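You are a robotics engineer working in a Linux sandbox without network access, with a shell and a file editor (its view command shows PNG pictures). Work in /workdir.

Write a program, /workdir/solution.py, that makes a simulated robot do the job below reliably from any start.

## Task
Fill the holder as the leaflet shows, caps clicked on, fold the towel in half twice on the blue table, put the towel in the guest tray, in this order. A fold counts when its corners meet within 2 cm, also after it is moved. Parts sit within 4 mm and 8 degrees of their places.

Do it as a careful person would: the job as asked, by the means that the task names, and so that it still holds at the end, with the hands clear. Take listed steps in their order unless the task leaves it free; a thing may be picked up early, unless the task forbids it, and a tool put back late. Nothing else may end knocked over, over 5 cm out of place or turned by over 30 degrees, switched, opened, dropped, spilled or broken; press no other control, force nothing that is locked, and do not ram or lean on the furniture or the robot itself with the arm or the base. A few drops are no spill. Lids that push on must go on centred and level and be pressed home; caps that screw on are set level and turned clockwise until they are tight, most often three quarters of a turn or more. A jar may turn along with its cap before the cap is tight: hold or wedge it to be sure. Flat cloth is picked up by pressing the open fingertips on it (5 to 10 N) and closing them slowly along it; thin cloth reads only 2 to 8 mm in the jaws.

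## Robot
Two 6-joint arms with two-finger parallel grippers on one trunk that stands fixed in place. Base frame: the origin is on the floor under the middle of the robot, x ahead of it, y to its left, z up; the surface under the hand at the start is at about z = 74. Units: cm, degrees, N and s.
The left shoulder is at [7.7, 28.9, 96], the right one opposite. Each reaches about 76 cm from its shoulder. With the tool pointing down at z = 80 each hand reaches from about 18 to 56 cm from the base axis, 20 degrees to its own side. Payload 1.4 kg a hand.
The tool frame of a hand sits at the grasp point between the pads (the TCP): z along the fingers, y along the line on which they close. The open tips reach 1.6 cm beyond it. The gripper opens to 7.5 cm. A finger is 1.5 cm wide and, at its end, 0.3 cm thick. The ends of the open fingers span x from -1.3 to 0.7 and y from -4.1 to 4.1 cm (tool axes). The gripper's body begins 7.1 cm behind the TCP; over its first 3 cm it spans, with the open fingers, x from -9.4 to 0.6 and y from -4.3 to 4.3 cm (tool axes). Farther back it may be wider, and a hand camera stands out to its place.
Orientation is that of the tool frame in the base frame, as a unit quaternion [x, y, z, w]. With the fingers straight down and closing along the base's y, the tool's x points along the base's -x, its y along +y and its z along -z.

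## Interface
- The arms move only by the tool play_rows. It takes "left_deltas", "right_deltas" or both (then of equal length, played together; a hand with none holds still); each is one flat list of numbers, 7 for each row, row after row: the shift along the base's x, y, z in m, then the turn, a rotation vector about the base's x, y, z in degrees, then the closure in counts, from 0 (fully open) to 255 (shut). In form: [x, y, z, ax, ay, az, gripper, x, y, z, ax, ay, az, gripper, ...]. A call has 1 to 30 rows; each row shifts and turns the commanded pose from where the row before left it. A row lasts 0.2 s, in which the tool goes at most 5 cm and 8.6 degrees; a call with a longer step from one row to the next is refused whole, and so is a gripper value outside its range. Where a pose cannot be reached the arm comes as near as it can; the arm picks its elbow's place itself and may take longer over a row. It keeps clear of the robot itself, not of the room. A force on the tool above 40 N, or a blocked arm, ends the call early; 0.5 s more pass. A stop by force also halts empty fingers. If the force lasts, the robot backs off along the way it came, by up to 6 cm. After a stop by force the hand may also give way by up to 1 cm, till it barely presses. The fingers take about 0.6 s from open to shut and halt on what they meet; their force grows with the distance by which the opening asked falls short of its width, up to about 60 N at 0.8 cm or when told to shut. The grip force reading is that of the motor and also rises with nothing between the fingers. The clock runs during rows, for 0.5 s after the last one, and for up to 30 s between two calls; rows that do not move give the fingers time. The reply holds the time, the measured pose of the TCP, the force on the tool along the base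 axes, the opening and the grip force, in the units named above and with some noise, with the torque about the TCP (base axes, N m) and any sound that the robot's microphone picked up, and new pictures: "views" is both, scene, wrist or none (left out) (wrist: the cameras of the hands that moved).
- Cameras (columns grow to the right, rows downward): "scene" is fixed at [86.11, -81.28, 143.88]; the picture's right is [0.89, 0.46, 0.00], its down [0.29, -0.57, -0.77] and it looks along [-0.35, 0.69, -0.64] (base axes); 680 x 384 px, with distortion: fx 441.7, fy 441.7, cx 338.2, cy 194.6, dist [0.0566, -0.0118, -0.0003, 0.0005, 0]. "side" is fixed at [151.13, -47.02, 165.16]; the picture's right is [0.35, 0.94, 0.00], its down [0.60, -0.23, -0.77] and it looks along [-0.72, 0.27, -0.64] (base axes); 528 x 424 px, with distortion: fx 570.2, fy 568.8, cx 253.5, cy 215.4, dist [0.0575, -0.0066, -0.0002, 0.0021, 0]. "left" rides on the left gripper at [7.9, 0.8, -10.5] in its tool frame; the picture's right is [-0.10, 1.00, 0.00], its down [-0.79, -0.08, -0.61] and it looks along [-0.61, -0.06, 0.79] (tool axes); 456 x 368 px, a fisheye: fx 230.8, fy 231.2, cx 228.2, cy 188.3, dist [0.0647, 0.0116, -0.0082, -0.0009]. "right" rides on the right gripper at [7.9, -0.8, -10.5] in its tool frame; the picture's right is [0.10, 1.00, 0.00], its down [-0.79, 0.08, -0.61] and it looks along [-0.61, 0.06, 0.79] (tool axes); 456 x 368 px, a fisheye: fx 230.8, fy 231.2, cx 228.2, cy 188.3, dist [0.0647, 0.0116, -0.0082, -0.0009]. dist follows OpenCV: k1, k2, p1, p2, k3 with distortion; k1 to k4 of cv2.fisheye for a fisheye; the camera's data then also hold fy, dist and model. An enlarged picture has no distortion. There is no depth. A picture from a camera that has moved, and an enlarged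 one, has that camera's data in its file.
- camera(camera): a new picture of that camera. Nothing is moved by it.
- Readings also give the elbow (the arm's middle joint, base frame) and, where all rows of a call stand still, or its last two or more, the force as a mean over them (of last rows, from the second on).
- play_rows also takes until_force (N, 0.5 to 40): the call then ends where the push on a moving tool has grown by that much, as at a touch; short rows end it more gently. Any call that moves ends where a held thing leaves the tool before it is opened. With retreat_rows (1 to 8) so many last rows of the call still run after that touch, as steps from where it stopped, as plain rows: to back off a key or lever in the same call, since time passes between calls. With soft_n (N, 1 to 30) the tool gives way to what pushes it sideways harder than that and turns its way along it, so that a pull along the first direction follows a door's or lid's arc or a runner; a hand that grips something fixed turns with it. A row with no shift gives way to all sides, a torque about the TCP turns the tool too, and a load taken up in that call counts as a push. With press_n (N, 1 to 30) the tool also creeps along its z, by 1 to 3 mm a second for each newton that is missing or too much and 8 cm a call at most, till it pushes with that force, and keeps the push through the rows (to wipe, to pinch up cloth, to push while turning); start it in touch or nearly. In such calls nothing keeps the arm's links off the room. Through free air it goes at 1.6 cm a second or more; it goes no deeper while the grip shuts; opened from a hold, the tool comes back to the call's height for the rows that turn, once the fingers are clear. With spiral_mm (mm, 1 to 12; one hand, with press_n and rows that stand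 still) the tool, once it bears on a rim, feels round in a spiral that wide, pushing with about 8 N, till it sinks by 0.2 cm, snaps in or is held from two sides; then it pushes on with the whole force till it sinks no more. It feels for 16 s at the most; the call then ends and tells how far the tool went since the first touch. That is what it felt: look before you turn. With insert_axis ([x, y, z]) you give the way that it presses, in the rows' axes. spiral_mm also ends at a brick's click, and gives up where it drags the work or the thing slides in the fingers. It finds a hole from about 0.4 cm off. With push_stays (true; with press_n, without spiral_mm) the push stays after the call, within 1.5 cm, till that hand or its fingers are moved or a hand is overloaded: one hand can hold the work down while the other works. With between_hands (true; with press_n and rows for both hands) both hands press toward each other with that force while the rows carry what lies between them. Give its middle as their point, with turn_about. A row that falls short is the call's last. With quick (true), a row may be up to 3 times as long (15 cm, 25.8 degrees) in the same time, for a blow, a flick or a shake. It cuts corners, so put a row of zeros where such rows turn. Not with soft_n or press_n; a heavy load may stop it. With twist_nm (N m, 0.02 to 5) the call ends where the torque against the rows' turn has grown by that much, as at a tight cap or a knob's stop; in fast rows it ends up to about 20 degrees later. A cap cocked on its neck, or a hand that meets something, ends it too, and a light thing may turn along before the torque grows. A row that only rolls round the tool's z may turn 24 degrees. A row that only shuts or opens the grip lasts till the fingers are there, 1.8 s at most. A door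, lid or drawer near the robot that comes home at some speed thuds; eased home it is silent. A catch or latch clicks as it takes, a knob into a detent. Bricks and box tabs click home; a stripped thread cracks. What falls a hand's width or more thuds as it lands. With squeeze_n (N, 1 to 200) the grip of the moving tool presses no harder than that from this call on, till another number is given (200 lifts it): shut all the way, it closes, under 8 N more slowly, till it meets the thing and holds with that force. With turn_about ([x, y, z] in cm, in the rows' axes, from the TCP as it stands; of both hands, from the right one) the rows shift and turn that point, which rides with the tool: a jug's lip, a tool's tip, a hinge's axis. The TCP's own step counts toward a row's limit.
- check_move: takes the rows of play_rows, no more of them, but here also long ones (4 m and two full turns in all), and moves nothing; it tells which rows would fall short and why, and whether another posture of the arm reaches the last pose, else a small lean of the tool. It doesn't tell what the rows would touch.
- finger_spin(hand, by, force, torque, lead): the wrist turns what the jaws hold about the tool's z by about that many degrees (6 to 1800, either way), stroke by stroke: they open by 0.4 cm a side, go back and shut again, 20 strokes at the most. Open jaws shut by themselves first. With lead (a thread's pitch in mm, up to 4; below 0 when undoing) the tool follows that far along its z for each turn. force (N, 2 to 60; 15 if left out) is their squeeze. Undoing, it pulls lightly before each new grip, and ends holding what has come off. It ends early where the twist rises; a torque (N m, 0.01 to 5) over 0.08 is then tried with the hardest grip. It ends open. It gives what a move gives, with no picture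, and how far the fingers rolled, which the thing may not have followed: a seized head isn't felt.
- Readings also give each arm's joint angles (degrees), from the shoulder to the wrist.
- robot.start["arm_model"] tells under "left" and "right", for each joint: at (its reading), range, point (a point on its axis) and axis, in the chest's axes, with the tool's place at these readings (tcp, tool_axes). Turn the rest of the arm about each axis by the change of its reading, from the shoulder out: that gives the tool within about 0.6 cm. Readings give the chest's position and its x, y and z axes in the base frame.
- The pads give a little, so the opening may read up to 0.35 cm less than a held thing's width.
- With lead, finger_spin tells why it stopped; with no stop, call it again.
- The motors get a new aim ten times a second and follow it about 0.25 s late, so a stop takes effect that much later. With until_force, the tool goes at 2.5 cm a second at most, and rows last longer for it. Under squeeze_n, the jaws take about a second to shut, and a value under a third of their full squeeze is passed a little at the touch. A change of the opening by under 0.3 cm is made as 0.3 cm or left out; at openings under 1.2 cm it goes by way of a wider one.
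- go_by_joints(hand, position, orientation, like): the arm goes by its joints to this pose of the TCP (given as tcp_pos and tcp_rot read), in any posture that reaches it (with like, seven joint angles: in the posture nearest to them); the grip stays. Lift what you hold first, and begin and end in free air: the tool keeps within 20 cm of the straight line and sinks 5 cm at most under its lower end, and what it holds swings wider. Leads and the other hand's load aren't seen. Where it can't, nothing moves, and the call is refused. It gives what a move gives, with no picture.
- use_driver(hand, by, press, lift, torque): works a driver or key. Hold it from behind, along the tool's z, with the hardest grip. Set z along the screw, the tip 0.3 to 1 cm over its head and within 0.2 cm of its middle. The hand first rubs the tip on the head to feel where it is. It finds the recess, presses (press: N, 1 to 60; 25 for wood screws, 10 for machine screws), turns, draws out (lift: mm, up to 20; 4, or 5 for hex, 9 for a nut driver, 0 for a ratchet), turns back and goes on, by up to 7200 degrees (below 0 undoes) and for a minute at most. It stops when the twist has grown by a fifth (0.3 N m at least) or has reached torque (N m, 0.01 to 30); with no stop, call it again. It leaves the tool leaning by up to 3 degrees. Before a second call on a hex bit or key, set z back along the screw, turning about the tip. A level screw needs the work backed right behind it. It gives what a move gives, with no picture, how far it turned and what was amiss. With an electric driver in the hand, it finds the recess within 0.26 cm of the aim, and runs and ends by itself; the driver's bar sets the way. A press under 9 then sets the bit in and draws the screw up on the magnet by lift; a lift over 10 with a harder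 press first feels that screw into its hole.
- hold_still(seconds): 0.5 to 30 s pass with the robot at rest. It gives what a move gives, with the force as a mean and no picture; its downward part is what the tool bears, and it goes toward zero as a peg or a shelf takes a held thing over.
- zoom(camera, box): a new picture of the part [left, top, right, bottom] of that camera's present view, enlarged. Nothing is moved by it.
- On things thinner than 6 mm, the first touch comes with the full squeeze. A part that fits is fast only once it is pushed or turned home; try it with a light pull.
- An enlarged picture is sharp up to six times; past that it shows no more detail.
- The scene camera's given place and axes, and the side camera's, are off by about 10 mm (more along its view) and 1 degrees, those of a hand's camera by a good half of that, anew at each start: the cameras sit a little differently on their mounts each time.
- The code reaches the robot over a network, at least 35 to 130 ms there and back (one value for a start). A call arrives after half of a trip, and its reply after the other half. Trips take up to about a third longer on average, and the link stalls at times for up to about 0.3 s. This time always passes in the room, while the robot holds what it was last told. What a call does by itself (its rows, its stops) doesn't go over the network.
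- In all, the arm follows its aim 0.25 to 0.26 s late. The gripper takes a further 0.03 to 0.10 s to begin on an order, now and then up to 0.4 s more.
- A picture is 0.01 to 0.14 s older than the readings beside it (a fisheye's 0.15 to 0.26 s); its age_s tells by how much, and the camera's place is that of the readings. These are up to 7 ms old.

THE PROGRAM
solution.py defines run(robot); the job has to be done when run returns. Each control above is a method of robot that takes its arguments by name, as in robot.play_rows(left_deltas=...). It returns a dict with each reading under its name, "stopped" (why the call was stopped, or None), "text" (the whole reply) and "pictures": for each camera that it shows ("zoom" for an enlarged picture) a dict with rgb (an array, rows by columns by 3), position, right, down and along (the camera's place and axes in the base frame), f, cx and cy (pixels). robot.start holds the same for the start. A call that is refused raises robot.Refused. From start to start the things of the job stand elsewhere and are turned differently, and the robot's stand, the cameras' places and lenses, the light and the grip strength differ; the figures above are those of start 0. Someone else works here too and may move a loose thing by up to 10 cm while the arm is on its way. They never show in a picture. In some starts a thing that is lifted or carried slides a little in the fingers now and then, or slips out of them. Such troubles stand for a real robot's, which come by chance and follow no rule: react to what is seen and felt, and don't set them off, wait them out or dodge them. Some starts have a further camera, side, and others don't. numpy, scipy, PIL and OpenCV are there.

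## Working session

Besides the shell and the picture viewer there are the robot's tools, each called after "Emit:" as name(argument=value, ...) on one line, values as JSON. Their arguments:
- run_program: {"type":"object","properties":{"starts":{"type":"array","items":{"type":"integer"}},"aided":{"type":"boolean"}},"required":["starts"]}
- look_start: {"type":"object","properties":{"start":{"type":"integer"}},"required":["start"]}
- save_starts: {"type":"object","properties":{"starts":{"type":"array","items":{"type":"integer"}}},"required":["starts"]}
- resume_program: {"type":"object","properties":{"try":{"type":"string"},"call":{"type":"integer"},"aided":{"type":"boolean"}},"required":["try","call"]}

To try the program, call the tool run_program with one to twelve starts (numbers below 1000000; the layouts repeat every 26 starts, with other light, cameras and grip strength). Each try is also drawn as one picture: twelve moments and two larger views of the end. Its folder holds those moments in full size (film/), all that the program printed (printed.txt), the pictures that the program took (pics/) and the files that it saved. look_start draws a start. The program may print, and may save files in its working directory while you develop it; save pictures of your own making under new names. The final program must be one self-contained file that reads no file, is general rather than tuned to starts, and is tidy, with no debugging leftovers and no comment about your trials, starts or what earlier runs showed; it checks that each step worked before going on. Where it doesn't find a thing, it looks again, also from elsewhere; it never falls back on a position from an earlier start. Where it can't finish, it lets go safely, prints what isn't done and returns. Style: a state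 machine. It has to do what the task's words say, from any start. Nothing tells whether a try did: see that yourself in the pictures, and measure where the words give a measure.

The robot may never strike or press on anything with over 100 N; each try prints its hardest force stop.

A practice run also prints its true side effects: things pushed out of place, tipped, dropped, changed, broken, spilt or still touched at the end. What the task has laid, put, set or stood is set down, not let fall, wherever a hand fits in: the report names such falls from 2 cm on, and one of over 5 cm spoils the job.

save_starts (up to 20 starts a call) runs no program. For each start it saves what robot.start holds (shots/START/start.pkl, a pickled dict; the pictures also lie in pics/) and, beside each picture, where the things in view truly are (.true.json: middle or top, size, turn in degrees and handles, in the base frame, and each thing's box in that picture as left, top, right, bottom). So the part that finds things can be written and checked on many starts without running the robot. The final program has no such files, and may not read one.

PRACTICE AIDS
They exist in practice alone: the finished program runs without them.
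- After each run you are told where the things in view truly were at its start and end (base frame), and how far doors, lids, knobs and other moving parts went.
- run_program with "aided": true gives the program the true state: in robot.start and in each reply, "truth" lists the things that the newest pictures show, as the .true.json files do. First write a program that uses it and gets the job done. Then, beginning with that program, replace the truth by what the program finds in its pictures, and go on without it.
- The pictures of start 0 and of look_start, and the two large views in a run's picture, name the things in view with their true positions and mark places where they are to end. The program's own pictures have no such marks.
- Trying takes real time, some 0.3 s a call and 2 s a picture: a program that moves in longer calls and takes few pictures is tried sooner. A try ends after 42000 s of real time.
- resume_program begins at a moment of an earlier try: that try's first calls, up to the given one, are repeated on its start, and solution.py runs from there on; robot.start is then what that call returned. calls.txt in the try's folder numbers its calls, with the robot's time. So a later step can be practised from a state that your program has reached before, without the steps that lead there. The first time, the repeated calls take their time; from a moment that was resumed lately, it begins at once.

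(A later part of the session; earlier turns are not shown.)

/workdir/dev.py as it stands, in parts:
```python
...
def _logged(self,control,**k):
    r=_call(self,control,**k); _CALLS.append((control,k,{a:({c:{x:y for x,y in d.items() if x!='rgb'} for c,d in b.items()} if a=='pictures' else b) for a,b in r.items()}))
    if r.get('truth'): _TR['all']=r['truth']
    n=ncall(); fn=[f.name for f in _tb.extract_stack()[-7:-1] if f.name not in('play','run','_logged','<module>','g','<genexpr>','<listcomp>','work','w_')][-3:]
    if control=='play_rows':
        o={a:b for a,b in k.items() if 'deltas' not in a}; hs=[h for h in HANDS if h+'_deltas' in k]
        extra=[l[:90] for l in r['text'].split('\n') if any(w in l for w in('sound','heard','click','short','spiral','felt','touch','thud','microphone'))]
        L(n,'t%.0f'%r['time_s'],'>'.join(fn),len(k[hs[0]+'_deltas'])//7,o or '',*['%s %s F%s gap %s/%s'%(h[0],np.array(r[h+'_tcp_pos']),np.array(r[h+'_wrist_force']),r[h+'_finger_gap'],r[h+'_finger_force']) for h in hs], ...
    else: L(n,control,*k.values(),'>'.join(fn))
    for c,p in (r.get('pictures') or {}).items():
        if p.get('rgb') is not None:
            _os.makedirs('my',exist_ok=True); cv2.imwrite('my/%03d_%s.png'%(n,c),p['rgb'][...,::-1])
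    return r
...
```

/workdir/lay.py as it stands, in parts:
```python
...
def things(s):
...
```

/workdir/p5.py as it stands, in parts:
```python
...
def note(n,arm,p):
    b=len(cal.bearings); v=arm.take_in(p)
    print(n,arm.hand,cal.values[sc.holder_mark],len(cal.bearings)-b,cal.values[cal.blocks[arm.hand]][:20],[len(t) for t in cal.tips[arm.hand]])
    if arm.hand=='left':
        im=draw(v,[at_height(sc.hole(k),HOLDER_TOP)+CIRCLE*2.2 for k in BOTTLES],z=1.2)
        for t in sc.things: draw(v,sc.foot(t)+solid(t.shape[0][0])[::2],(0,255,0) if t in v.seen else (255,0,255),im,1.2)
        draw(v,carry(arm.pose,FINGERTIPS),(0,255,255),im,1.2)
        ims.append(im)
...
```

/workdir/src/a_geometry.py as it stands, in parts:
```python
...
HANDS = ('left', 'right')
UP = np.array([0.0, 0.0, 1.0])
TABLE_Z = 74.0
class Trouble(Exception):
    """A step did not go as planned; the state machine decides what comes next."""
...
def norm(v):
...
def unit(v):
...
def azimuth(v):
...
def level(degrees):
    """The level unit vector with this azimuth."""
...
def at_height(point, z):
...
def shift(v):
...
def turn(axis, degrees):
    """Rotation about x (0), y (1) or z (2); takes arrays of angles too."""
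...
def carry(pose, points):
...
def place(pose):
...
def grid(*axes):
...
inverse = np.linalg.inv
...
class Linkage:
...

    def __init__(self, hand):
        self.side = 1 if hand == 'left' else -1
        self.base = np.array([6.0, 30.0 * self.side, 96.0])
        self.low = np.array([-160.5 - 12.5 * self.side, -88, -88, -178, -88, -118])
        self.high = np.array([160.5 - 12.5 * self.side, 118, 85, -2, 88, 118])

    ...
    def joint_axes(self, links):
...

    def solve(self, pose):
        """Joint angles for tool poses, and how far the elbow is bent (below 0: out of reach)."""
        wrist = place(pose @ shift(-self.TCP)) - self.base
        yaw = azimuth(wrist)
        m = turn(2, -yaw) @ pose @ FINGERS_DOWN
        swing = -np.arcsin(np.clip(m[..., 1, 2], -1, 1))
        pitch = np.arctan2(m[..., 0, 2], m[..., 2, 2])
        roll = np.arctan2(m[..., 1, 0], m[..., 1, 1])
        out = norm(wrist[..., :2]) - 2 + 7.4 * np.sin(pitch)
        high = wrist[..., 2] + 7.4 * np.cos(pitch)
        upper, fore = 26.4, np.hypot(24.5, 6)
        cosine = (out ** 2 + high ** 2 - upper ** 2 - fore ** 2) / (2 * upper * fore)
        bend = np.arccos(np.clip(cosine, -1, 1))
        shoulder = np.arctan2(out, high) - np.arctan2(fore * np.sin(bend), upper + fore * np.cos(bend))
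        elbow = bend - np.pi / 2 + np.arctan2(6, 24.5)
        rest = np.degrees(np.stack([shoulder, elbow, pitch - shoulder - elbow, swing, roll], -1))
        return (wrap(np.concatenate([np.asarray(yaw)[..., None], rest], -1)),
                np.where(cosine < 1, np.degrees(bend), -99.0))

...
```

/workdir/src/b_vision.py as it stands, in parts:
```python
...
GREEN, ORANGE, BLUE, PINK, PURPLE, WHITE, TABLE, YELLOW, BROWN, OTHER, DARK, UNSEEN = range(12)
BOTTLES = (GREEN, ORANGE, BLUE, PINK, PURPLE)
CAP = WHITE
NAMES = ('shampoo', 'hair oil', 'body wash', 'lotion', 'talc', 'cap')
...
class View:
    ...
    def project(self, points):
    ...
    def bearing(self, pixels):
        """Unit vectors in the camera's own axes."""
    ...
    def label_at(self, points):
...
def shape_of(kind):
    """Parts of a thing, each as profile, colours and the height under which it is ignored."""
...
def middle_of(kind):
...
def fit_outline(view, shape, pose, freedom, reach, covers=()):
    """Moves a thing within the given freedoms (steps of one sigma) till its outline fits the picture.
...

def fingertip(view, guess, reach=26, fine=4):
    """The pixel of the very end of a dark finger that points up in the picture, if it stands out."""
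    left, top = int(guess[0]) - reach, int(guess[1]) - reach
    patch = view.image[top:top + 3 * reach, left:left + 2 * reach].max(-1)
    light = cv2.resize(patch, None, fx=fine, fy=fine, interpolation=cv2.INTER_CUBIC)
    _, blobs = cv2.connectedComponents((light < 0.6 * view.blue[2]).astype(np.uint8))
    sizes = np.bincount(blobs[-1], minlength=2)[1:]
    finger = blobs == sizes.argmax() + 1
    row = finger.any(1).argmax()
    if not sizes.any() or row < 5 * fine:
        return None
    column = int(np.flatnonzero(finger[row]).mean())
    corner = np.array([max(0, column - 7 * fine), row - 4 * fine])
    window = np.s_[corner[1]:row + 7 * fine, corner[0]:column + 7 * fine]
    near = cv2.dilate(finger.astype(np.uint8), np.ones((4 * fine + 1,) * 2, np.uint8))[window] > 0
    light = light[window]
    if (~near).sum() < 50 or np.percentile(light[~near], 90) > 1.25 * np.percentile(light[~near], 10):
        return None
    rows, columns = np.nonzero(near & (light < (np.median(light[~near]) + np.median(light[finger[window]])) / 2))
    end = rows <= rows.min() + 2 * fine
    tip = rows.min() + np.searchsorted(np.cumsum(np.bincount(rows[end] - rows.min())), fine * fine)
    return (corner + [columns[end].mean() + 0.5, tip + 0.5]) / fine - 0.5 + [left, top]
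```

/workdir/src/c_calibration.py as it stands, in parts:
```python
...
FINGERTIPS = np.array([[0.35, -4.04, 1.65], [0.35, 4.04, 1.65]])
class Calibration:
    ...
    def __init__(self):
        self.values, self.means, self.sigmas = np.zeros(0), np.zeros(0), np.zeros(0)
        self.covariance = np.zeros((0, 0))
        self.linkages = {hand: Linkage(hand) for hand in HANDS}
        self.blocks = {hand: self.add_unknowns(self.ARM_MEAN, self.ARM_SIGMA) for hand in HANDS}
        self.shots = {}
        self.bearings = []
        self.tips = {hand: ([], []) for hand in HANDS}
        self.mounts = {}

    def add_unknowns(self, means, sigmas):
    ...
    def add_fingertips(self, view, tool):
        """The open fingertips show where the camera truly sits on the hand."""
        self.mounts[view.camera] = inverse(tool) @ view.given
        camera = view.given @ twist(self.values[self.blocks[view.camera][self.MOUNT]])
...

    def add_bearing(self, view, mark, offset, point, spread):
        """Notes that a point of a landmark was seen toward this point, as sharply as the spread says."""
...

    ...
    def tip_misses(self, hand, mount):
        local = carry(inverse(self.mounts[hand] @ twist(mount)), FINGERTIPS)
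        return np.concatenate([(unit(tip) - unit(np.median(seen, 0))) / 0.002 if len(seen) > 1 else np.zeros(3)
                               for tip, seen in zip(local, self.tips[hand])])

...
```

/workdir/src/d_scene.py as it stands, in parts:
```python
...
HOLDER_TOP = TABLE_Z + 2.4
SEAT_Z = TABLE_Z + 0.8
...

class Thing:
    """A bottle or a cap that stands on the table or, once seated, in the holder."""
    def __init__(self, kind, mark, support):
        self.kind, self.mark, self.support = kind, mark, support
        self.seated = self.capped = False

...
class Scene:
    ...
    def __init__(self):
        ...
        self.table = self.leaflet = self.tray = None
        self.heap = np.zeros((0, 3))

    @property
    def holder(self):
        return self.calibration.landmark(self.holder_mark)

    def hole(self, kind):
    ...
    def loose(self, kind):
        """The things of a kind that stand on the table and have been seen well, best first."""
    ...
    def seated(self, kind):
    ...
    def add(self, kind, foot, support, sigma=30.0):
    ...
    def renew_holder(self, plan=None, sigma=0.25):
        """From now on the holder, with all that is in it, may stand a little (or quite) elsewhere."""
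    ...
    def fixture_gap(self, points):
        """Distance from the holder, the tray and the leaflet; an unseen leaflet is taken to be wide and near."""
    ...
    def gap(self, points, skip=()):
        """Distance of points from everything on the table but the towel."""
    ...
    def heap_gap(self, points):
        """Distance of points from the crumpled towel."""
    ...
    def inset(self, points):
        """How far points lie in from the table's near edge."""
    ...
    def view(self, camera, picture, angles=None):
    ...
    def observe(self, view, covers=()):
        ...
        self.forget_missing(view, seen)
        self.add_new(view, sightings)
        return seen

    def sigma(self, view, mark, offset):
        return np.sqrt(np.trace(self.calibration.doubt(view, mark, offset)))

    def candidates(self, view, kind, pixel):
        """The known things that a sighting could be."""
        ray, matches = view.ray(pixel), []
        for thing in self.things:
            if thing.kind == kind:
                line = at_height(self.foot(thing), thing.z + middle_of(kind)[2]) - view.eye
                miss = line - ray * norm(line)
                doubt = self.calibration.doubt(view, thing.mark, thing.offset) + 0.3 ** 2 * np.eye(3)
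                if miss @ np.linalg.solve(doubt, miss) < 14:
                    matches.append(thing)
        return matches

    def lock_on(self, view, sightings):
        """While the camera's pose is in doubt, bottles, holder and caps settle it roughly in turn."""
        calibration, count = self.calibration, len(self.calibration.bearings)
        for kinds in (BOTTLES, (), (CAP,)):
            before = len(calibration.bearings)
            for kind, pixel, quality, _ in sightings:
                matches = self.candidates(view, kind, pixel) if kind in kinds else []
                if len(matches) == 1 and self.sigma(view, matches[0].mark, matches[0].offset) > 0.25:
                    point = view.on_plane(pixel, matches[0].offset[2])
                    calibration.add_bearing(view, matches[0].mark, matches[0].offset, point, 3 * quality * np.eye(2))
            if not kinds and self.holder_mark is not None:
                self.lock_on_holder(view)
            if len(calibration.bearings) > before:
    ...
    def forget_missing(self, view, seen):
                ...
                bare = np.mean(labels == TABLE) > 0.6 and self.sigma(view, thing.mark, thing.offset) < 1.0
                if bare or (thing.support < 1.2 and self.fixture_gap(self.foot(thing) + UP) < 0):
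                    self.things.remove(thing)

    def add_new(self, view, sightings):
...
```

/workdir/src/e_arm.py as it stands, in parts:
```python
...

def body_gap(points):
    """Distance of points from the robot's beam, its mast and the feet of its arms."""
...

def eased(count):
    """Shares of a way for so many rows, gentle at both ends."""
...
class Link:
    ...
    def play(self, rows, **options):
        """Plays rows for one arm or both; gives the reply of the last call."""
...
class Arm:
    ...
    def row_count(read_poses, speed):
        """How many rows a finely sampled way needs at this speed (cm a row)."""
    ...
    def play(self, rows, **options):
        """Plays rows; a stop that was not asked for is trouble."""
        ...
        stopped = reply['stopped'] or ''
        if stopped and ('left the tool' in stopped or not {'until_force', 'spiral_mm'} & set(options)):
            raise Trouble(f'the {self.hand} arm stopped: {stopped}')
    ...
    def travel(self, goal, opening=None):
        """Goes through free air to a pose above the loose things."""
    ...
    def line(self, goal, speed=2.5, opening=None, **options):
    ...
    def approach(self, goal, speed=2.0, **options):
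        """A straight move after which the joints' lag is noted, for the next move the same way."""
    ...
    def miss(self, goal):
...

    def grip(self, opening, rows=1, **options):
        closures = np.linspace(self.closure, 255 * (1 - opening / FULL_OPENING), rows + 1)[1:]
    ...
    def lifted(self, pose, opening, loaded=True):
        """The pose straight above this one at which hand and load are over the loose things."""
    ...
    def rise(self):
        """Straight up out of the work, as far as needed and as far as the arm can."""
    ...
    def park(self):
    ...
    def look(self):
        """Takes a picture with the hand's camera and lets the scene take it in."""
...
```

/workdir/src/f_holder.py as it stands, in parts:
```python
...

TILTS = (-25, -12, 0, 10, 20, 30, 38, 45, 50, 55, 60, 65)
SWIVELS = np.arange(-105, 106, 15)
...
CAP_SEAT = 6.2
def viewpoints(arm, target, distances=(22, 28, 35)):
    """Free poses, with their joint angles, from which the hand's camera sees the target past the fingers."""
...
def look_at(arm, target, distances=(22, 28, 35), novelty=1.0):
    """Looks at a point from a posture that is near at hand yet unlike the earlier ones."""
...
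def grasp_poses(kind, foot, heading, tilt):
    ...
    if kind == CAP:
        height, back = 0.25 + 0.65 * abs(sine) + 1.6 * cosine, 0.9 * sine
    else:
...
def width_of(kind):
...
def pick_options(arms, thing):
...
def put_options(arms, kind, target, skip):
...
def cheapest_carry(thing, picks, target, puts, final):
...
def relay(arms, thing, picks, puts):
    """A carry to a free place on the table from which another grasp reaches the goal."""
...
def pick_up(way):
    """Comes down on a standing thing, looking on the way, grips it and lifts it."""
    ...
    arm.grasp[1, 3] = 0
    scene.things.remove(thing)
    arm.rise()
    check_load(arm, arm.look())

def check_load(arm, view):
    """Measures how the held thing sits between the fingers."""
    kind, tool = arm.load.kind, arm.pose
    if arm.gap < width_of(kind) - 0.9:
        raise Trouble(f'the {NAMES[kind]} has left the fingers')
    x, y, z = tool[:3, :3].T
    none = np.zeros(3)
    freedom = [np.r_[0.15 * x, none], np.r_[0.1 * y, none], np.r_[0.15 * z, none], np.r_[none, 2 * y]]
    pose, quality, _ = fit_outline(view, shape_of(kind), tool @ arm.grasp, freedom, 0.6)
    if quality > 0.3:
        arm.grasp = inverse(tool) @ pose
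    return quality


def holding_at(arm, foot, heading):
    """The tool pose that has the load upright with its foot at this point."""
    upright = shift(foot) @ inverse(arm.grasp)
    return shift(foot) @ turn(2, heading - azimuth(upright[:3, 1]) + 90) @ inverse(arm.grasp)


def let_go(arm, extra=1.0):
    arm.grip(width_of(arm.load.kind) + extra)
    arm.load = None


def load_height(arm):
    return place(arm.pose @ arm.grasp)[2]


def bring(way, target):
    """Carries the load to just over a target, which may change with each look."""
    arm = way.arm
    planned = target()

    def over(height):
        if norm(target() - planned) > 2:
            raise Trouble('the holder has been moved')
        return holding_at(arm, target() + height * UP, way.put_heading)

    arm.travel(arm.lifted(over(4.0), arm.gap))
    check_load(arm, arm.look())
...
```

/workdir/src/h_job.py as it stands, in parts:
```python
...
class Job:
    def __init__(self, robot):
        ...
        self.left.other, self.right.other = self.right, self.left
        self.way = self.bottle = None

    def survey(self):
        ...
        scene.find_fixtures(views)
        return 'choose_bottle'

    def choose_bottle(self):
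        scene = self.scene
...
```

View /workdir/v/a.png

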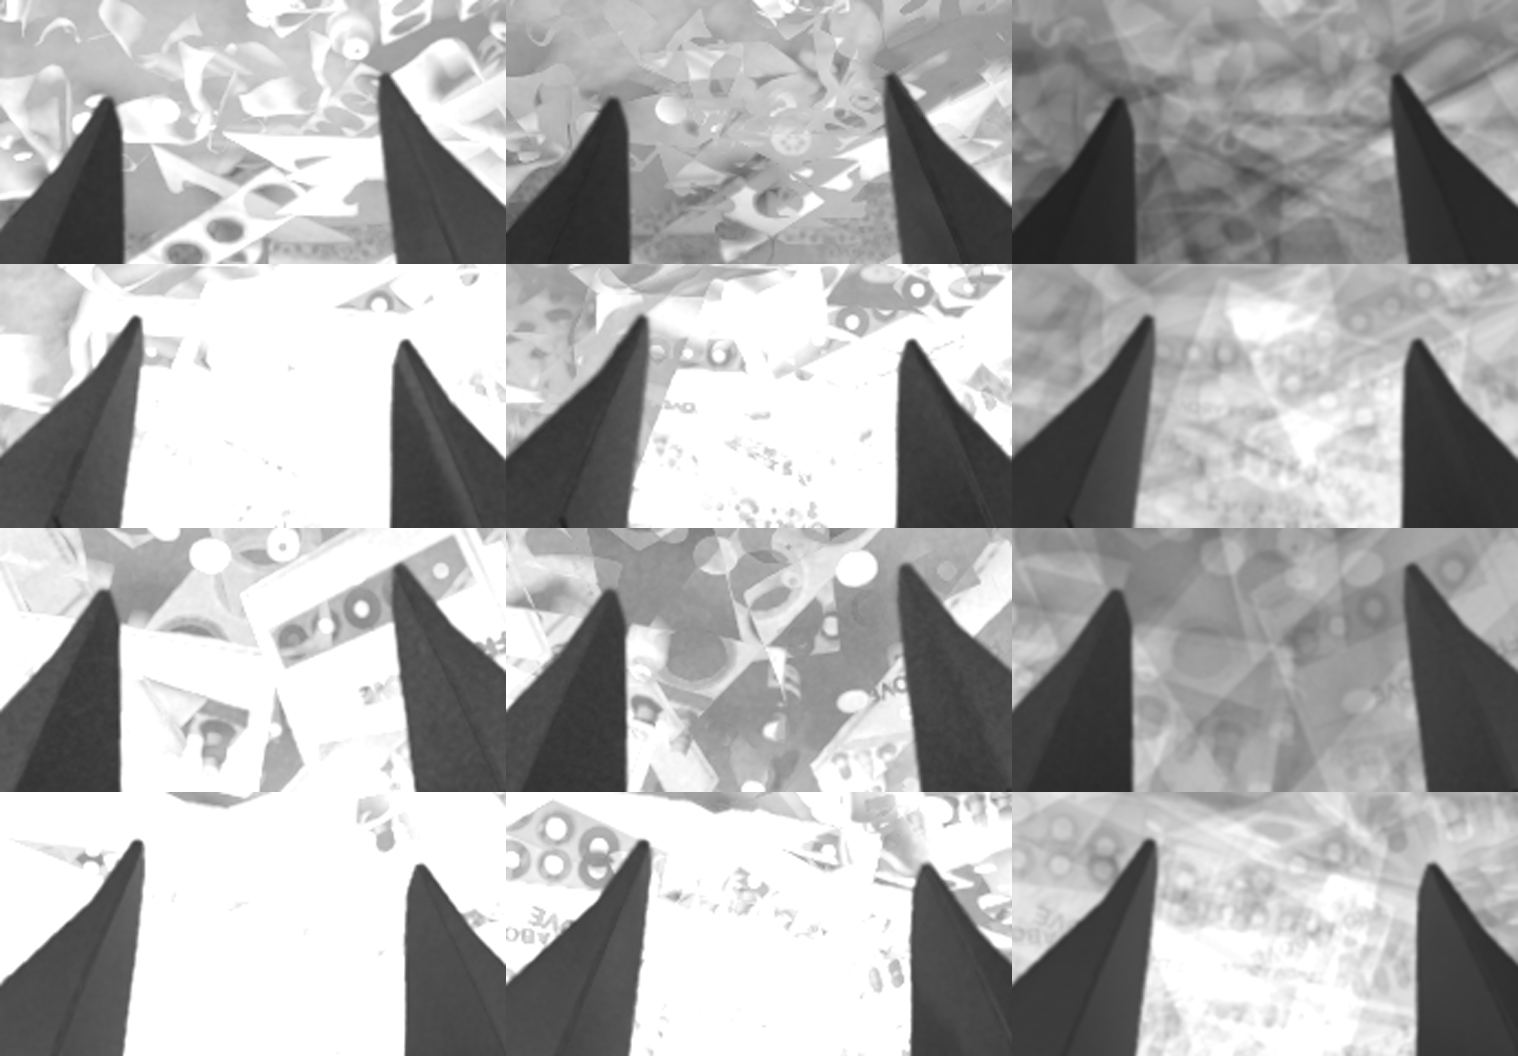

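```bash
cd /workdir && python - <<'E'
s=open('src/b_vision.py').read()
a=s.index('def fingertip(')
s=s[:a]+'''def fingertip(lights, table_light, guess, reach=34, fine=4):
    """The pixel of the very end of a finger: it is what stays dark in all pictures of its camera."""
    left, top = int(guess[0]) - reach, int(guess[1]) - reach
    patches = np.array([light[top:top + 3 * reach, left:left + 2 * reach] for light in lights])
    brightest, light = (cv2.resize(patch, None, fx=fine, fy=fine, interpolation=cv2.INTER_CUBIC)
                        for patch in (patches.max(0), patches.mean(0)))
    _, blobs = cv2.connectedComponents((brightest < 0.65 * table_light).astype(np.uint8))
    sizes = np.bincount(blobs[-1], minlength=2)[1:]
    finger = blobs == sizes.argmax() + 1
    row = finger.any(1).argmax()
    if not sizes.any() or row < 5 * fine or finger[row:row + 6 * fine].sum() > 45 * fine ** 2:
        return None
    column = int(np.flatnonzero(finger[row]).mean())
    corner = np.array([max(0, column - 7 * fine), row - 4 * fine])
    window = np.s_[corner[1]:row + 7 * fine, corner[0]:column + 7 * fine]
    near = cv2.dilate(finger.astype(np.uint8), np.ones((4 * fine + 1,) * 2, np.uint8))[window] > 0
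    light = light[window]
    rows, columns = np.nonzero(near & (light < (np.median(light[~near]) + np.median(light[finger[window]])) / 2))
    end = rows <= rows.min() + 2 * fine
    tip = rows.min() + np.searchsorted(np.cumsum(np.bincount(rows[end] - rows.min())), fine * fine)
    return (corner + [columns[end].mean() + 0.5, tip + 0.5]) / fine - 0.5 + [left, top]


'''
open('src/b_vision.py','w').write(s)

s=open('src/c_calibration.py').read()
s=s.replace('''        self.tips = {hand: ([], []) for hand in HANDS}
        self.mounts = {}
''','''        self.lights = {hand: [] for hand in HANDS}
        self.mounts, self.tips = {}, {}
''')
a=s.index('        self.mounts[view.camera] = inverse(tool)'); b=s.index('    def add_bearing(')
s=s[:a]+'''        lights = self.lights[view.camera]
        if len(lights) < 12:
            lights.append(view.image.max(-1) / view.blue[2])
            guesses = view.project(carry(view.pose @ inverse(view.given) @ tool, FINGERTIPS))
            pixels = [fingertip(lights, guess) for guess in guesses]
            if len(lights) > 2 and all(pixel is not None for pixel in pixels):
                self.mounts[view.camera], self.tips[view.camera] = inverse(tool) @ view.given, view.bearing(pixels)

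'''+s[b:]
a=s.index('        return np.concatenate([(unit(tip)'); b=s.index('    def solve(')
s=s[:a]+'''        return (unit(local) - self.tips[hand]).ravel() / 0.002

'''+s[b:]
open('src/c_calibration.py','w').write(s)
s=open('src/b_vision.py').read()
s=s.replace("def fingertip(lights, table_light, guess,","def fingertip(lights, guess,").replace("0.65 * table_light","0.65")
open('src/b_vision.py','w').write(s)

s=open('src/a_geometry.py').read()
s=s.replace('''
    def __init__(self, hand):
        self.side = 1''','''    STIFFNESS = np.radians([80, 80, 80, 10, 10, 10])

    def __init__(self, hand):
        self.side = 1''')
s=s.replace('''    def solve(self, pose):''','''    def strain(self, angles, point, force):
        """How far the joints must be commanded past these angles to push on a point with this force."""
        links = self.links(angles)
        torques = (np.cross(point - place(links)[:6], force) * self.joint_axes(links)).sum(-1) / 100
        return torques / self.STIFFNESS

    def solve(self, pose):''')
open('src/a_geometry.py','w').write(s)

s=open('src/d_scene.py').read()
s=s.replace('''        self.heap = np.zeros((0, 3))

    @property''','''        self.heap = np.zeros((0, 3))
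        self.cells = grid(np.arange(0, 85, 2.5), np.arange(-55, 85, 2.5), [TABLE_Z])
        self.searched = np.zeros(len(self.cells), bool)
        self.last_known = {}

    @property''')
s=s.replace('''        self.add_new(view, sightings)
        return seen
''','''        self.add_new(view, sightings)
        if view.camera in HANDS:
            near = norm(self.cells - view.eye) < 42
            self.searched |= near & (view.label_at(self.cells) == TABLE) & (view.label_at(self.cells + UP) == TABLE)
        return seen

    def lose(self, thing, point):
        """A thing is no longer where it was; the table round that place has to be searched anew."""
        if thing in self.things:
            self.things.remove(thing)
        self.last_known[thing.kind] = at_height(point, TABLE_Z)
        self.searched &= norm(self.cells - self.last_known[thing.kind]) > 22

    def place_to_search(self, kind):
        """A doubtful sighting of a missing thing, else the nearest part of the table not yet seen bare."""
        for thing in self.things:
            if thing.kind == kind and not thing.seated and thing.support <= 1.2 and not thing.checked:
                thing.checked = True
                return self.foot(thing) + middle_of(kind)
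        usual = carry(self.holder, [-18, -16, 0])
        cells = self.cells + UP
        free = ~self.searched & (self.inset(cells) > 1) & (self.gap(cells) > 1) & (self.heap_gap(cells) > 0.5)
        free &= (carry(inverse(self.holder), cells)[:, 1] < 25) & (body_gap(cells + 7 * UP) > -4)
        if not free.any():
            return None
        crowd = np.array([len(near) for near in cKDTree(cells[free]).query_ball_point(cells[free], 6)])
        best = cells[free][np.argmin(norm(cells[free] - self.last_known.get(kind, usual)) - 0.5 * crowd)]
        self.searched |= norm(cells - best) < 4
        return best
''')
s=s.replace("self.seated = self.capped = False","self.seated = self.capped = self.checked = False")
s=s.replace('''                if bare or (thing.support < 1.2 and self.fixture_gap(self.foot(thing) + UP) < 0):
                    self.things.remove(thing)''','''                if bare and thing.support > 1.2:
                    self.lose(thing, self.foot(thing))
                elif bare or (thing.support < 1.2 and self.fixture_gap(self.foot(thing) + UP) < 0):
                    self.things.remove(thing)''')
e=open('src/e_arm.py').read()
a=e.index('def body_gap('); b=e.index('def eased(')
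s=s.replace('class Thing:',e[a:b]+'class Thing:')
e=e[:a]+e[b:]
open('src/d_scene.py','w').write(s)
e=e.replace('''    def grip(self,''','''    def push(self, start, point, forces):
        """From the command `start`, at which it just touches, the tool bears down on a point with these forces."""
        angles = self.linkage.solve(start)[0]
        strain = self.linkage.strain(angles, carry(start @ inverse(self.pose), point), -UP)
        count = self.row_count(self.linkage.tool(angles + np.outer(np.linspace(*forces, 5), strain)), 1.2)
        poses = self.linkage.tool(angles + np.outer(np.linspace(*forces, count + 1), strain))
        return self.play(self.rows(np.concatenate([[self.command], poses[1:]])))

    def grip(self,''')
e=e.replace("not {'until_force', 'spiral_mm'} & set(options)","'until_force' not in options")
open('src/e_arm.py','w').write(e)

s=open('src/f_holder.py').read()
s=s.replace("0.25 + 0.65 * abs(sine)","0.4 + 0.65 * abs(sine)")
s=s.replace("TILTS = (-25, -12,","TILTS = (-32, -22, -12,")
a=s.index('def check_load(')
s=s[:a]+'''def check_load(arm, view):
    """Measures how the held thing sits between the fingers; it may have slid."""
    kind, tool = arm.load.kind, arm.pose
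    if arm.gap < width_of(kind) - 0.9:
        raise Trouble(f'the {NAMES[kind]} has left the fingers')
    x, y, z = tool[:3, :3].T
    none = np.zeros(3)
    freedom = np.array([np.r_[0.15 * x, none], np.r_[0.1 * y, none], np.r_[0.15 * z, none], np.r_[none, 2 * y]])
    held = tool @ arm.grasp
    pose, quality, _ = fit_outline(view, shape_of(kind), held, freedom * [[6], [1], [6], [5]], 1.2)
    if norm(place(pose) - place(held)) < 0.25 or quality < 0.2:
        pose, quality, _ = fit_outline(view, shape_of(kind), held, freedom, 0.5)
    if quality > 0.2:
        arm.grasp = inverse(tool) @ pose
    return quality


def holding_at(arm, foot, heading):
    """The tool pose that has the load upright with its foot at this point."""
    upright = shift(foot) @ inverse(arm.grasp)
    return shift(foot) @ turn(2, heading - azimuth(upright[:3, 1]) + 90) @ inverse(arm.grasp)


def let_go(arm, extra=1.0):
    arm.grip(width_of(arm.load.kind) + extra)
    arm.load = None


def load_foot(arm):
    return place(arm.pose @ arm.grasp)


def bring(way, target):
    """Carries the load over a target, which may change with each look. Gives the pose at an offset from it."""
    arm = way.arm
    planned = target()

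    def over(offset):
        if norm(target() - planned) > 2:
            raise Trouble('the holder has been moved')
        return holding_at(arm, target() + offset, way.put_heading)

    arm.travel(arm.lifted(over(3.5 * UP), arm.gap))
    check_load(arm, arm.look())
    return over


def set_down(way):
    arm = way.arm
    over = bring(way, lambda: way.target)
    arm.approach(over(1.2 * UP))
    arm.line(over(-0.3 * UP), 0.5, until_force=6)
    arm.scene.add(arm.load.kind, load_foot(arm), 1.3, 1.0)
    let_go(arm, 2.0)
    arm.rise()
    arm.look()


def fit_in(way, target, depth):
    """Lowers the load into (or over) an opening of this depth; where it meets the rim, it tries beside."""
    arm, scene = way.arm, way.arm.scene
    over = bring(way, target)
    for ahead, aside in ((0, 0), (0, 0), (0.25, 0), (-0.25, 0), (0, 0.25), (0, -0.25), (0.5, 0), (-0.5, 0)):
        beside = level(way.put_heading) * ahead + level(way.put_heading + 90) * aside
        arm.line(over((depth + 2.6) * UP))
        arm.approach(over(beside + (depth + 1.5) * UP), 1.0)
        check_load(arm, arm.look())
        arm.approach(over(beside + (depth + 0.45) * UP), 0.7)
        if norm(arm.miss(over(beside))[:2]) > 0.17:
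            arm.approach(over(beside + (depth + 0.2) * UP), 0.7)
        for _ in range(3):
            before = load_foot(arm)[2]
            arm.line(over(beside - 0.2 * UP), 0.5, until_force=5)
            if load_foot(arm)[2] < target()[2] + 0.45:
                scene.renew_holder()
                return over(beside)
            if load_foot(arm)[2] > min(before - 0.1, target()[2] + depth - 0.35):
                break
        scene.renew_holder()
    raise Trouble(f'the {NAMES[arm.load.kind]} does not go into its place')


def seat_bottle(way):
    arm, scene, kind = way.arm, way.arm.scene, way.thing.kind
    fit_in(way, lambda: scene.hole(kind), HOLDER_TOP - SEAT_Z)
    scene.add(kind, scene.hole(kind), 2.0, 0.15).seated = True
    let_go(arm)
    arm.rise()
    arm.look()


def press_cap(way, bottle):
    """Sets the cap over the neck and bears down on it, harder and harder, till it snaps."""
    arm, scene = way.arm, way.arm.scene
    fit_in(way, lambda: scene.foot(bottle) + CAP_SEAT * UP, 1.0)
    resting, foot, force = arm.read_pose, load_foot(arm), 0
    while force < 34 and not bottle.capped and norm(load_foot(arm) - foot) < 0.9:
        harder = force + (10 if force == 0 else 5)
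        bottle.capped = 'snap' in str(arm.push(resting, foot, (force, harder)).get('heard'))
        force = harder
    arm.push(resting, foot, (force, 0))
    scene.renew_holder()
    if not bottle.capped:
        raise Trouble(f'the cap does not snap onto the {NAMES[bottle.kind]}')
    let_go(arm)
    arm.rise()
    arm.look()


'''
s=s.replace('''    scene.things.remove(thing)
    arm.rise()''','''    scene.things.remove(thing)
    arm.rise()''')
open('src/f_holder.py','w').write(s)

s=open('src/h_job.py').read()
a=s.index("        return 'choose_bottle'\n\n    def choose_bottle")
s=s[:a]+'''        return 'choose'

    def target(self, kind):
        """Where a thing of this kind goes next, and the bottle that a cap would go on."""
        if kind != CAP:
            return self.scene.hole(kind), None
        bottle = next(bottle for bottle in map(self.scene.seated, BOTTLES[3::-1]) if not bottle.capped)
        return self.scene.foot(bottle) + CAP_SEAT * UP, bottle

    def choose(self):
        """Bottles first, then caps; the far end of the holder before the near one."""
        scene = self.scene
        wanted = [kind for kind in BOTTLES[::-1] if not scene.seated(kind)]
        if not wanted and all(scene.seated(kind).capped for kind in BOTTLES[:4]):
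            return None
        self.missing = next((kind for kind in wanted or [CAP] if not scene.loose(kind)), None)
        if self.missing is not None:
            return 'search'
        ways = []
        for kind in wanted or [CAP]:
            target, bottle = self.target(kind)
            for thing in scene.loose(kind):
                picks, puts = pick_options(self.arms, thing), put_options(self.arms, kind, target, [thing, bottle])
                way = cheapest_carry(thing, picks, target, puts, True)
                if picks and puts and (way is None or way.cost > 14):
                    other = relay(self.arms, thing, picks, puts)
                    way = other if way is None or (other and other.cost < way.cost + 2) else way
                if way:
                    ways.append(way)
        if not ways:
            raise Trouble('there is no way to grip the things that are left')
        self.way = min(ways, key=lambda way: way.cost - 3 * way.thing.kind + 4 * way.thing.failures)
        return 'pick'

    def search(self):
        self.searches += 1
        target = self.scene.place_to_search(self.missing)
        if target is None or self.searches > 40:
            return None
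        for arm in sorted(self.arms, key=lambda arm: abs(norm(target[:2] - arm.linkage.base[:2]) - 25)):
            if len(viewpoints(arm, target)[0]):
                arm.other.park()
                arm.rise()
                if look_at(arm, target, novelty=0.3):
                    break
        return 'choose'

    def pick(self):
        self.way.thing.failures += 1
        pick_up(self.way)
        return 'put'

    def put(self):
        if not self.way.final:
            set_down(self.way)
        elif self.way.thing.kind == CAP:
            press_cap(self.way, self.target(CAP)[1])
        else:
            seat_bottle(self.way)
        return 'choose'

    def recover(self):
        """After trouble: find out what the hands still hold, get clear of the work and look."""
        for arm in self.arms:
            if arm.load and arm.gap < width_of(arm.load.kind) - 0.9:
                self.scene.lose(arm.load, load_foot(arm))
                arm.load = None
            arm.rise()
            if arm.load:
                check_load(arm, arm.look())
                target, bottle = self.target(arm.load.kind)
                puts = put_options([arm], arm.load.kind, target, [bottle])
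                if (arm, self.way.tilt) not in puts:
                    return None
                self.way.put_heading, self.way.final = puts[arm, self.way.tilt][1], True
                return 'put'
        return 'choose'

    STATES = ('survey', 'choose', 'search', 'pick', 'put', 'recover')

    def work(self, state):
        while state:
            try:
                state = getattr(self, state)()
            except Trouble as trouble:
                self.troubles.append(str(trouble))
                state = 'recover' if len(self.troubles) < 6 else None
        print(self.troubles, [NAMES[t.kind] + '+' * t.capped for t in self.scene.things if t.seated])


def run(robot):
    Job(robot).work('survey')
'''
s=s.replace("self.way = self.bottle = None","self.way = self.missing = None\n        self.troubles, self.searches = [], 0")
open('src/h_job.py','w').write(s)
s=open('src/d_scene.py').read()
s=s.replace("self.seated = self.capped = self.checked = False","self.seated = self.capped = self.checked = False\n        self.failures = 0")
open('src/d_scene.py','w').write(s)
s=open('dev.py').read()
s=s.replace("for w in('sound','heard','click','short','spiral','felt','touch','thud','microphone')","for w in('heard','short')")
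open('dev.py','w').write(s)
E
python build.py dev.py; sed -i 's/,\[len(t) for t in cal.tips\[arm.hand\]\])/,cal.tips.get(arm.hand,np.zeros(0)).ravel()*100)/; /^print(np.array(cal.tips/d' p5.py; python p5.py | cut -c1-220
```

```text
0 left [ 64.8    3.88 -45.28] 11 [ 1.17  0.25  0.17 -0.28 -0.53  5.06  0.06  0.35  0.13  0.21 -0.32 -0.   -0.45  0.    0.04 -0.01  0.34  0.02  0.08 -0.14] []
0 right [ 64.52   3.65 -45.22] 10 [ 0.1   0.38  0.01  1.06 -1.82  1.13  0.06  0.35  0.64  0.12  0.24 -0.06 -0.46  0.    0.01  0.12  0.19  0.04 -0.03 -0.07] []
3 right [ 64.38   3.77 -45.18] 7 [-0.07  0.37  0.12  1.05 -1.45  1.65  0.06  0.31  0.86  0.15  0.09 -0.16 -0.53 -0.   -0.07  0.08  0.05  0.03 -0.04 -0.07] []
5 right [ 64.06   3.73 -45.2 ] 4 [ 0.29 -0.46  0.8   1.6  -0.94  1.12  0.04  0.46  1.56  0.19 -0.63 -0.27 -0.7   0.   -0.19 -0.11 -0.51 -0.05 -0.24 -0.45] [-24.31 -10.71  96.41  27.95  -6.01  95.83]
7 right [ 63.84   3.8  -45.13] 9 [ 0.28 -0.83  0.52  2.64 -1.3   1.43  0.08  0.51  1.76  0.35 -0.82  0.   -1.07  0.   -0.26 -0.15 -0.52 -0.12 -0.01 -0.31] [-24.31 -10.6   96.42  27.96  -6.01  95.82]
9 right [ 63.76   3.84 -45.08] 6 [ 0.28 -1.15  0.56  2.7  -1.36  1.41  0.1   0.42  1.79  0.37 -0.78  0.11 -1.11  0.   -0.25 -0.16 -0.53 -0.07  0.02 -0.38] [-24.31 -10.6   96.42  27.96  -6.01  95.82]
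11 right [ 63.75   3.82 -45.1 ] 1 [ 0.25 -1.51  0.44  2.88 -1.17  1.63  0.13  0.41  1.84  0.34 -0.98  0.1  -1.17  0.   -0.14 -0.09 -0.53  0.03 -0.26 -0.32] [-24.32 -10.6   96.42  27.95  -6.01  95.83]
13 right [ 63.8    3.8  -45.07] 7 [ 0.26 -0.99  0.29  2.88 -1.2   1.72  0.11  0.35  1.84  0.34 -0.96  0.14 -1.38  0.   -0.14 -0.14 -0.58 -0.03 -0.33 -0.17] [-24.33 -10.6   96.41  27.97  -6.12  95.81]
16 left [ 63.64   3.74 -44.93] 5 [ 0.31  0.59 -0.72  0.02 -1.48  6.16  0.06  0.33 -0.33  0.27 -0.41  0.21 -0.45  0.    0.43 -0.31 -0.02 -0.04  0.61  0.07] []
18 left [ 63.5    3.68 -44.81] 4 [ 0.54  0.76 -0.87  0.2  -1.44  6.08  0.05  0.23 -0.13  0.41 -0.12  0.05 -0.52  0.    0.18 -0.87  0.09  0.13  0.54  0.19] [-29.59  -1.77  95.5   24.32  -6.25  96.8 ]
20 left [ 63.36   3.66 -44.75] 7 [ 0.38  0.53 -0.86  0.74 -1.73  6.12  0.02  0.4   0.05  0.48 -0.51  0.11 -0.8   0.    0.16 -0.85  0.05  0.27  0.6   0.02] [-29.68  -1.98  95.47  24.31  -6.36  96.79]
22 left [ 63.3   3.7 -44.7] 6 [ 0.31  0.35 -0.73  0.73 -1.79  6.52  0.04  0.46  0.15  0.47 -0.62  0.04 -0.97  0.    0.19 -0.83 -0.01  0.39  0.54  0.31] [-29.6   -1.66  95.5   24.27  -6.36  96.8 ]
24 left [ 63.32   3.7  -44.76] 3 [ 0.35  0.32 -0.34  0.25 -1.78  6.34  0.04  0.35  0.17  0.4  -0.36  0.16 -0.8   0.    0.18 -0.86 -0.03  0.26  0.64  0.24] [-29.64  -1.66  95.49  24.27  -6.36  96.8 ]
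26 left [ 63.29   3.74 -44.73] 9 [ 0.28  0.18 -0.34  0.28 -1.79  6.71  0.04  0.23  0.14  0.49 -0.24  0.46 -0.66  0.    0.19 -0.93 -0.05  0.22  0.45  0.26] [-29.68  -1.77  95.48  24.18  -6.47  96.82]
```

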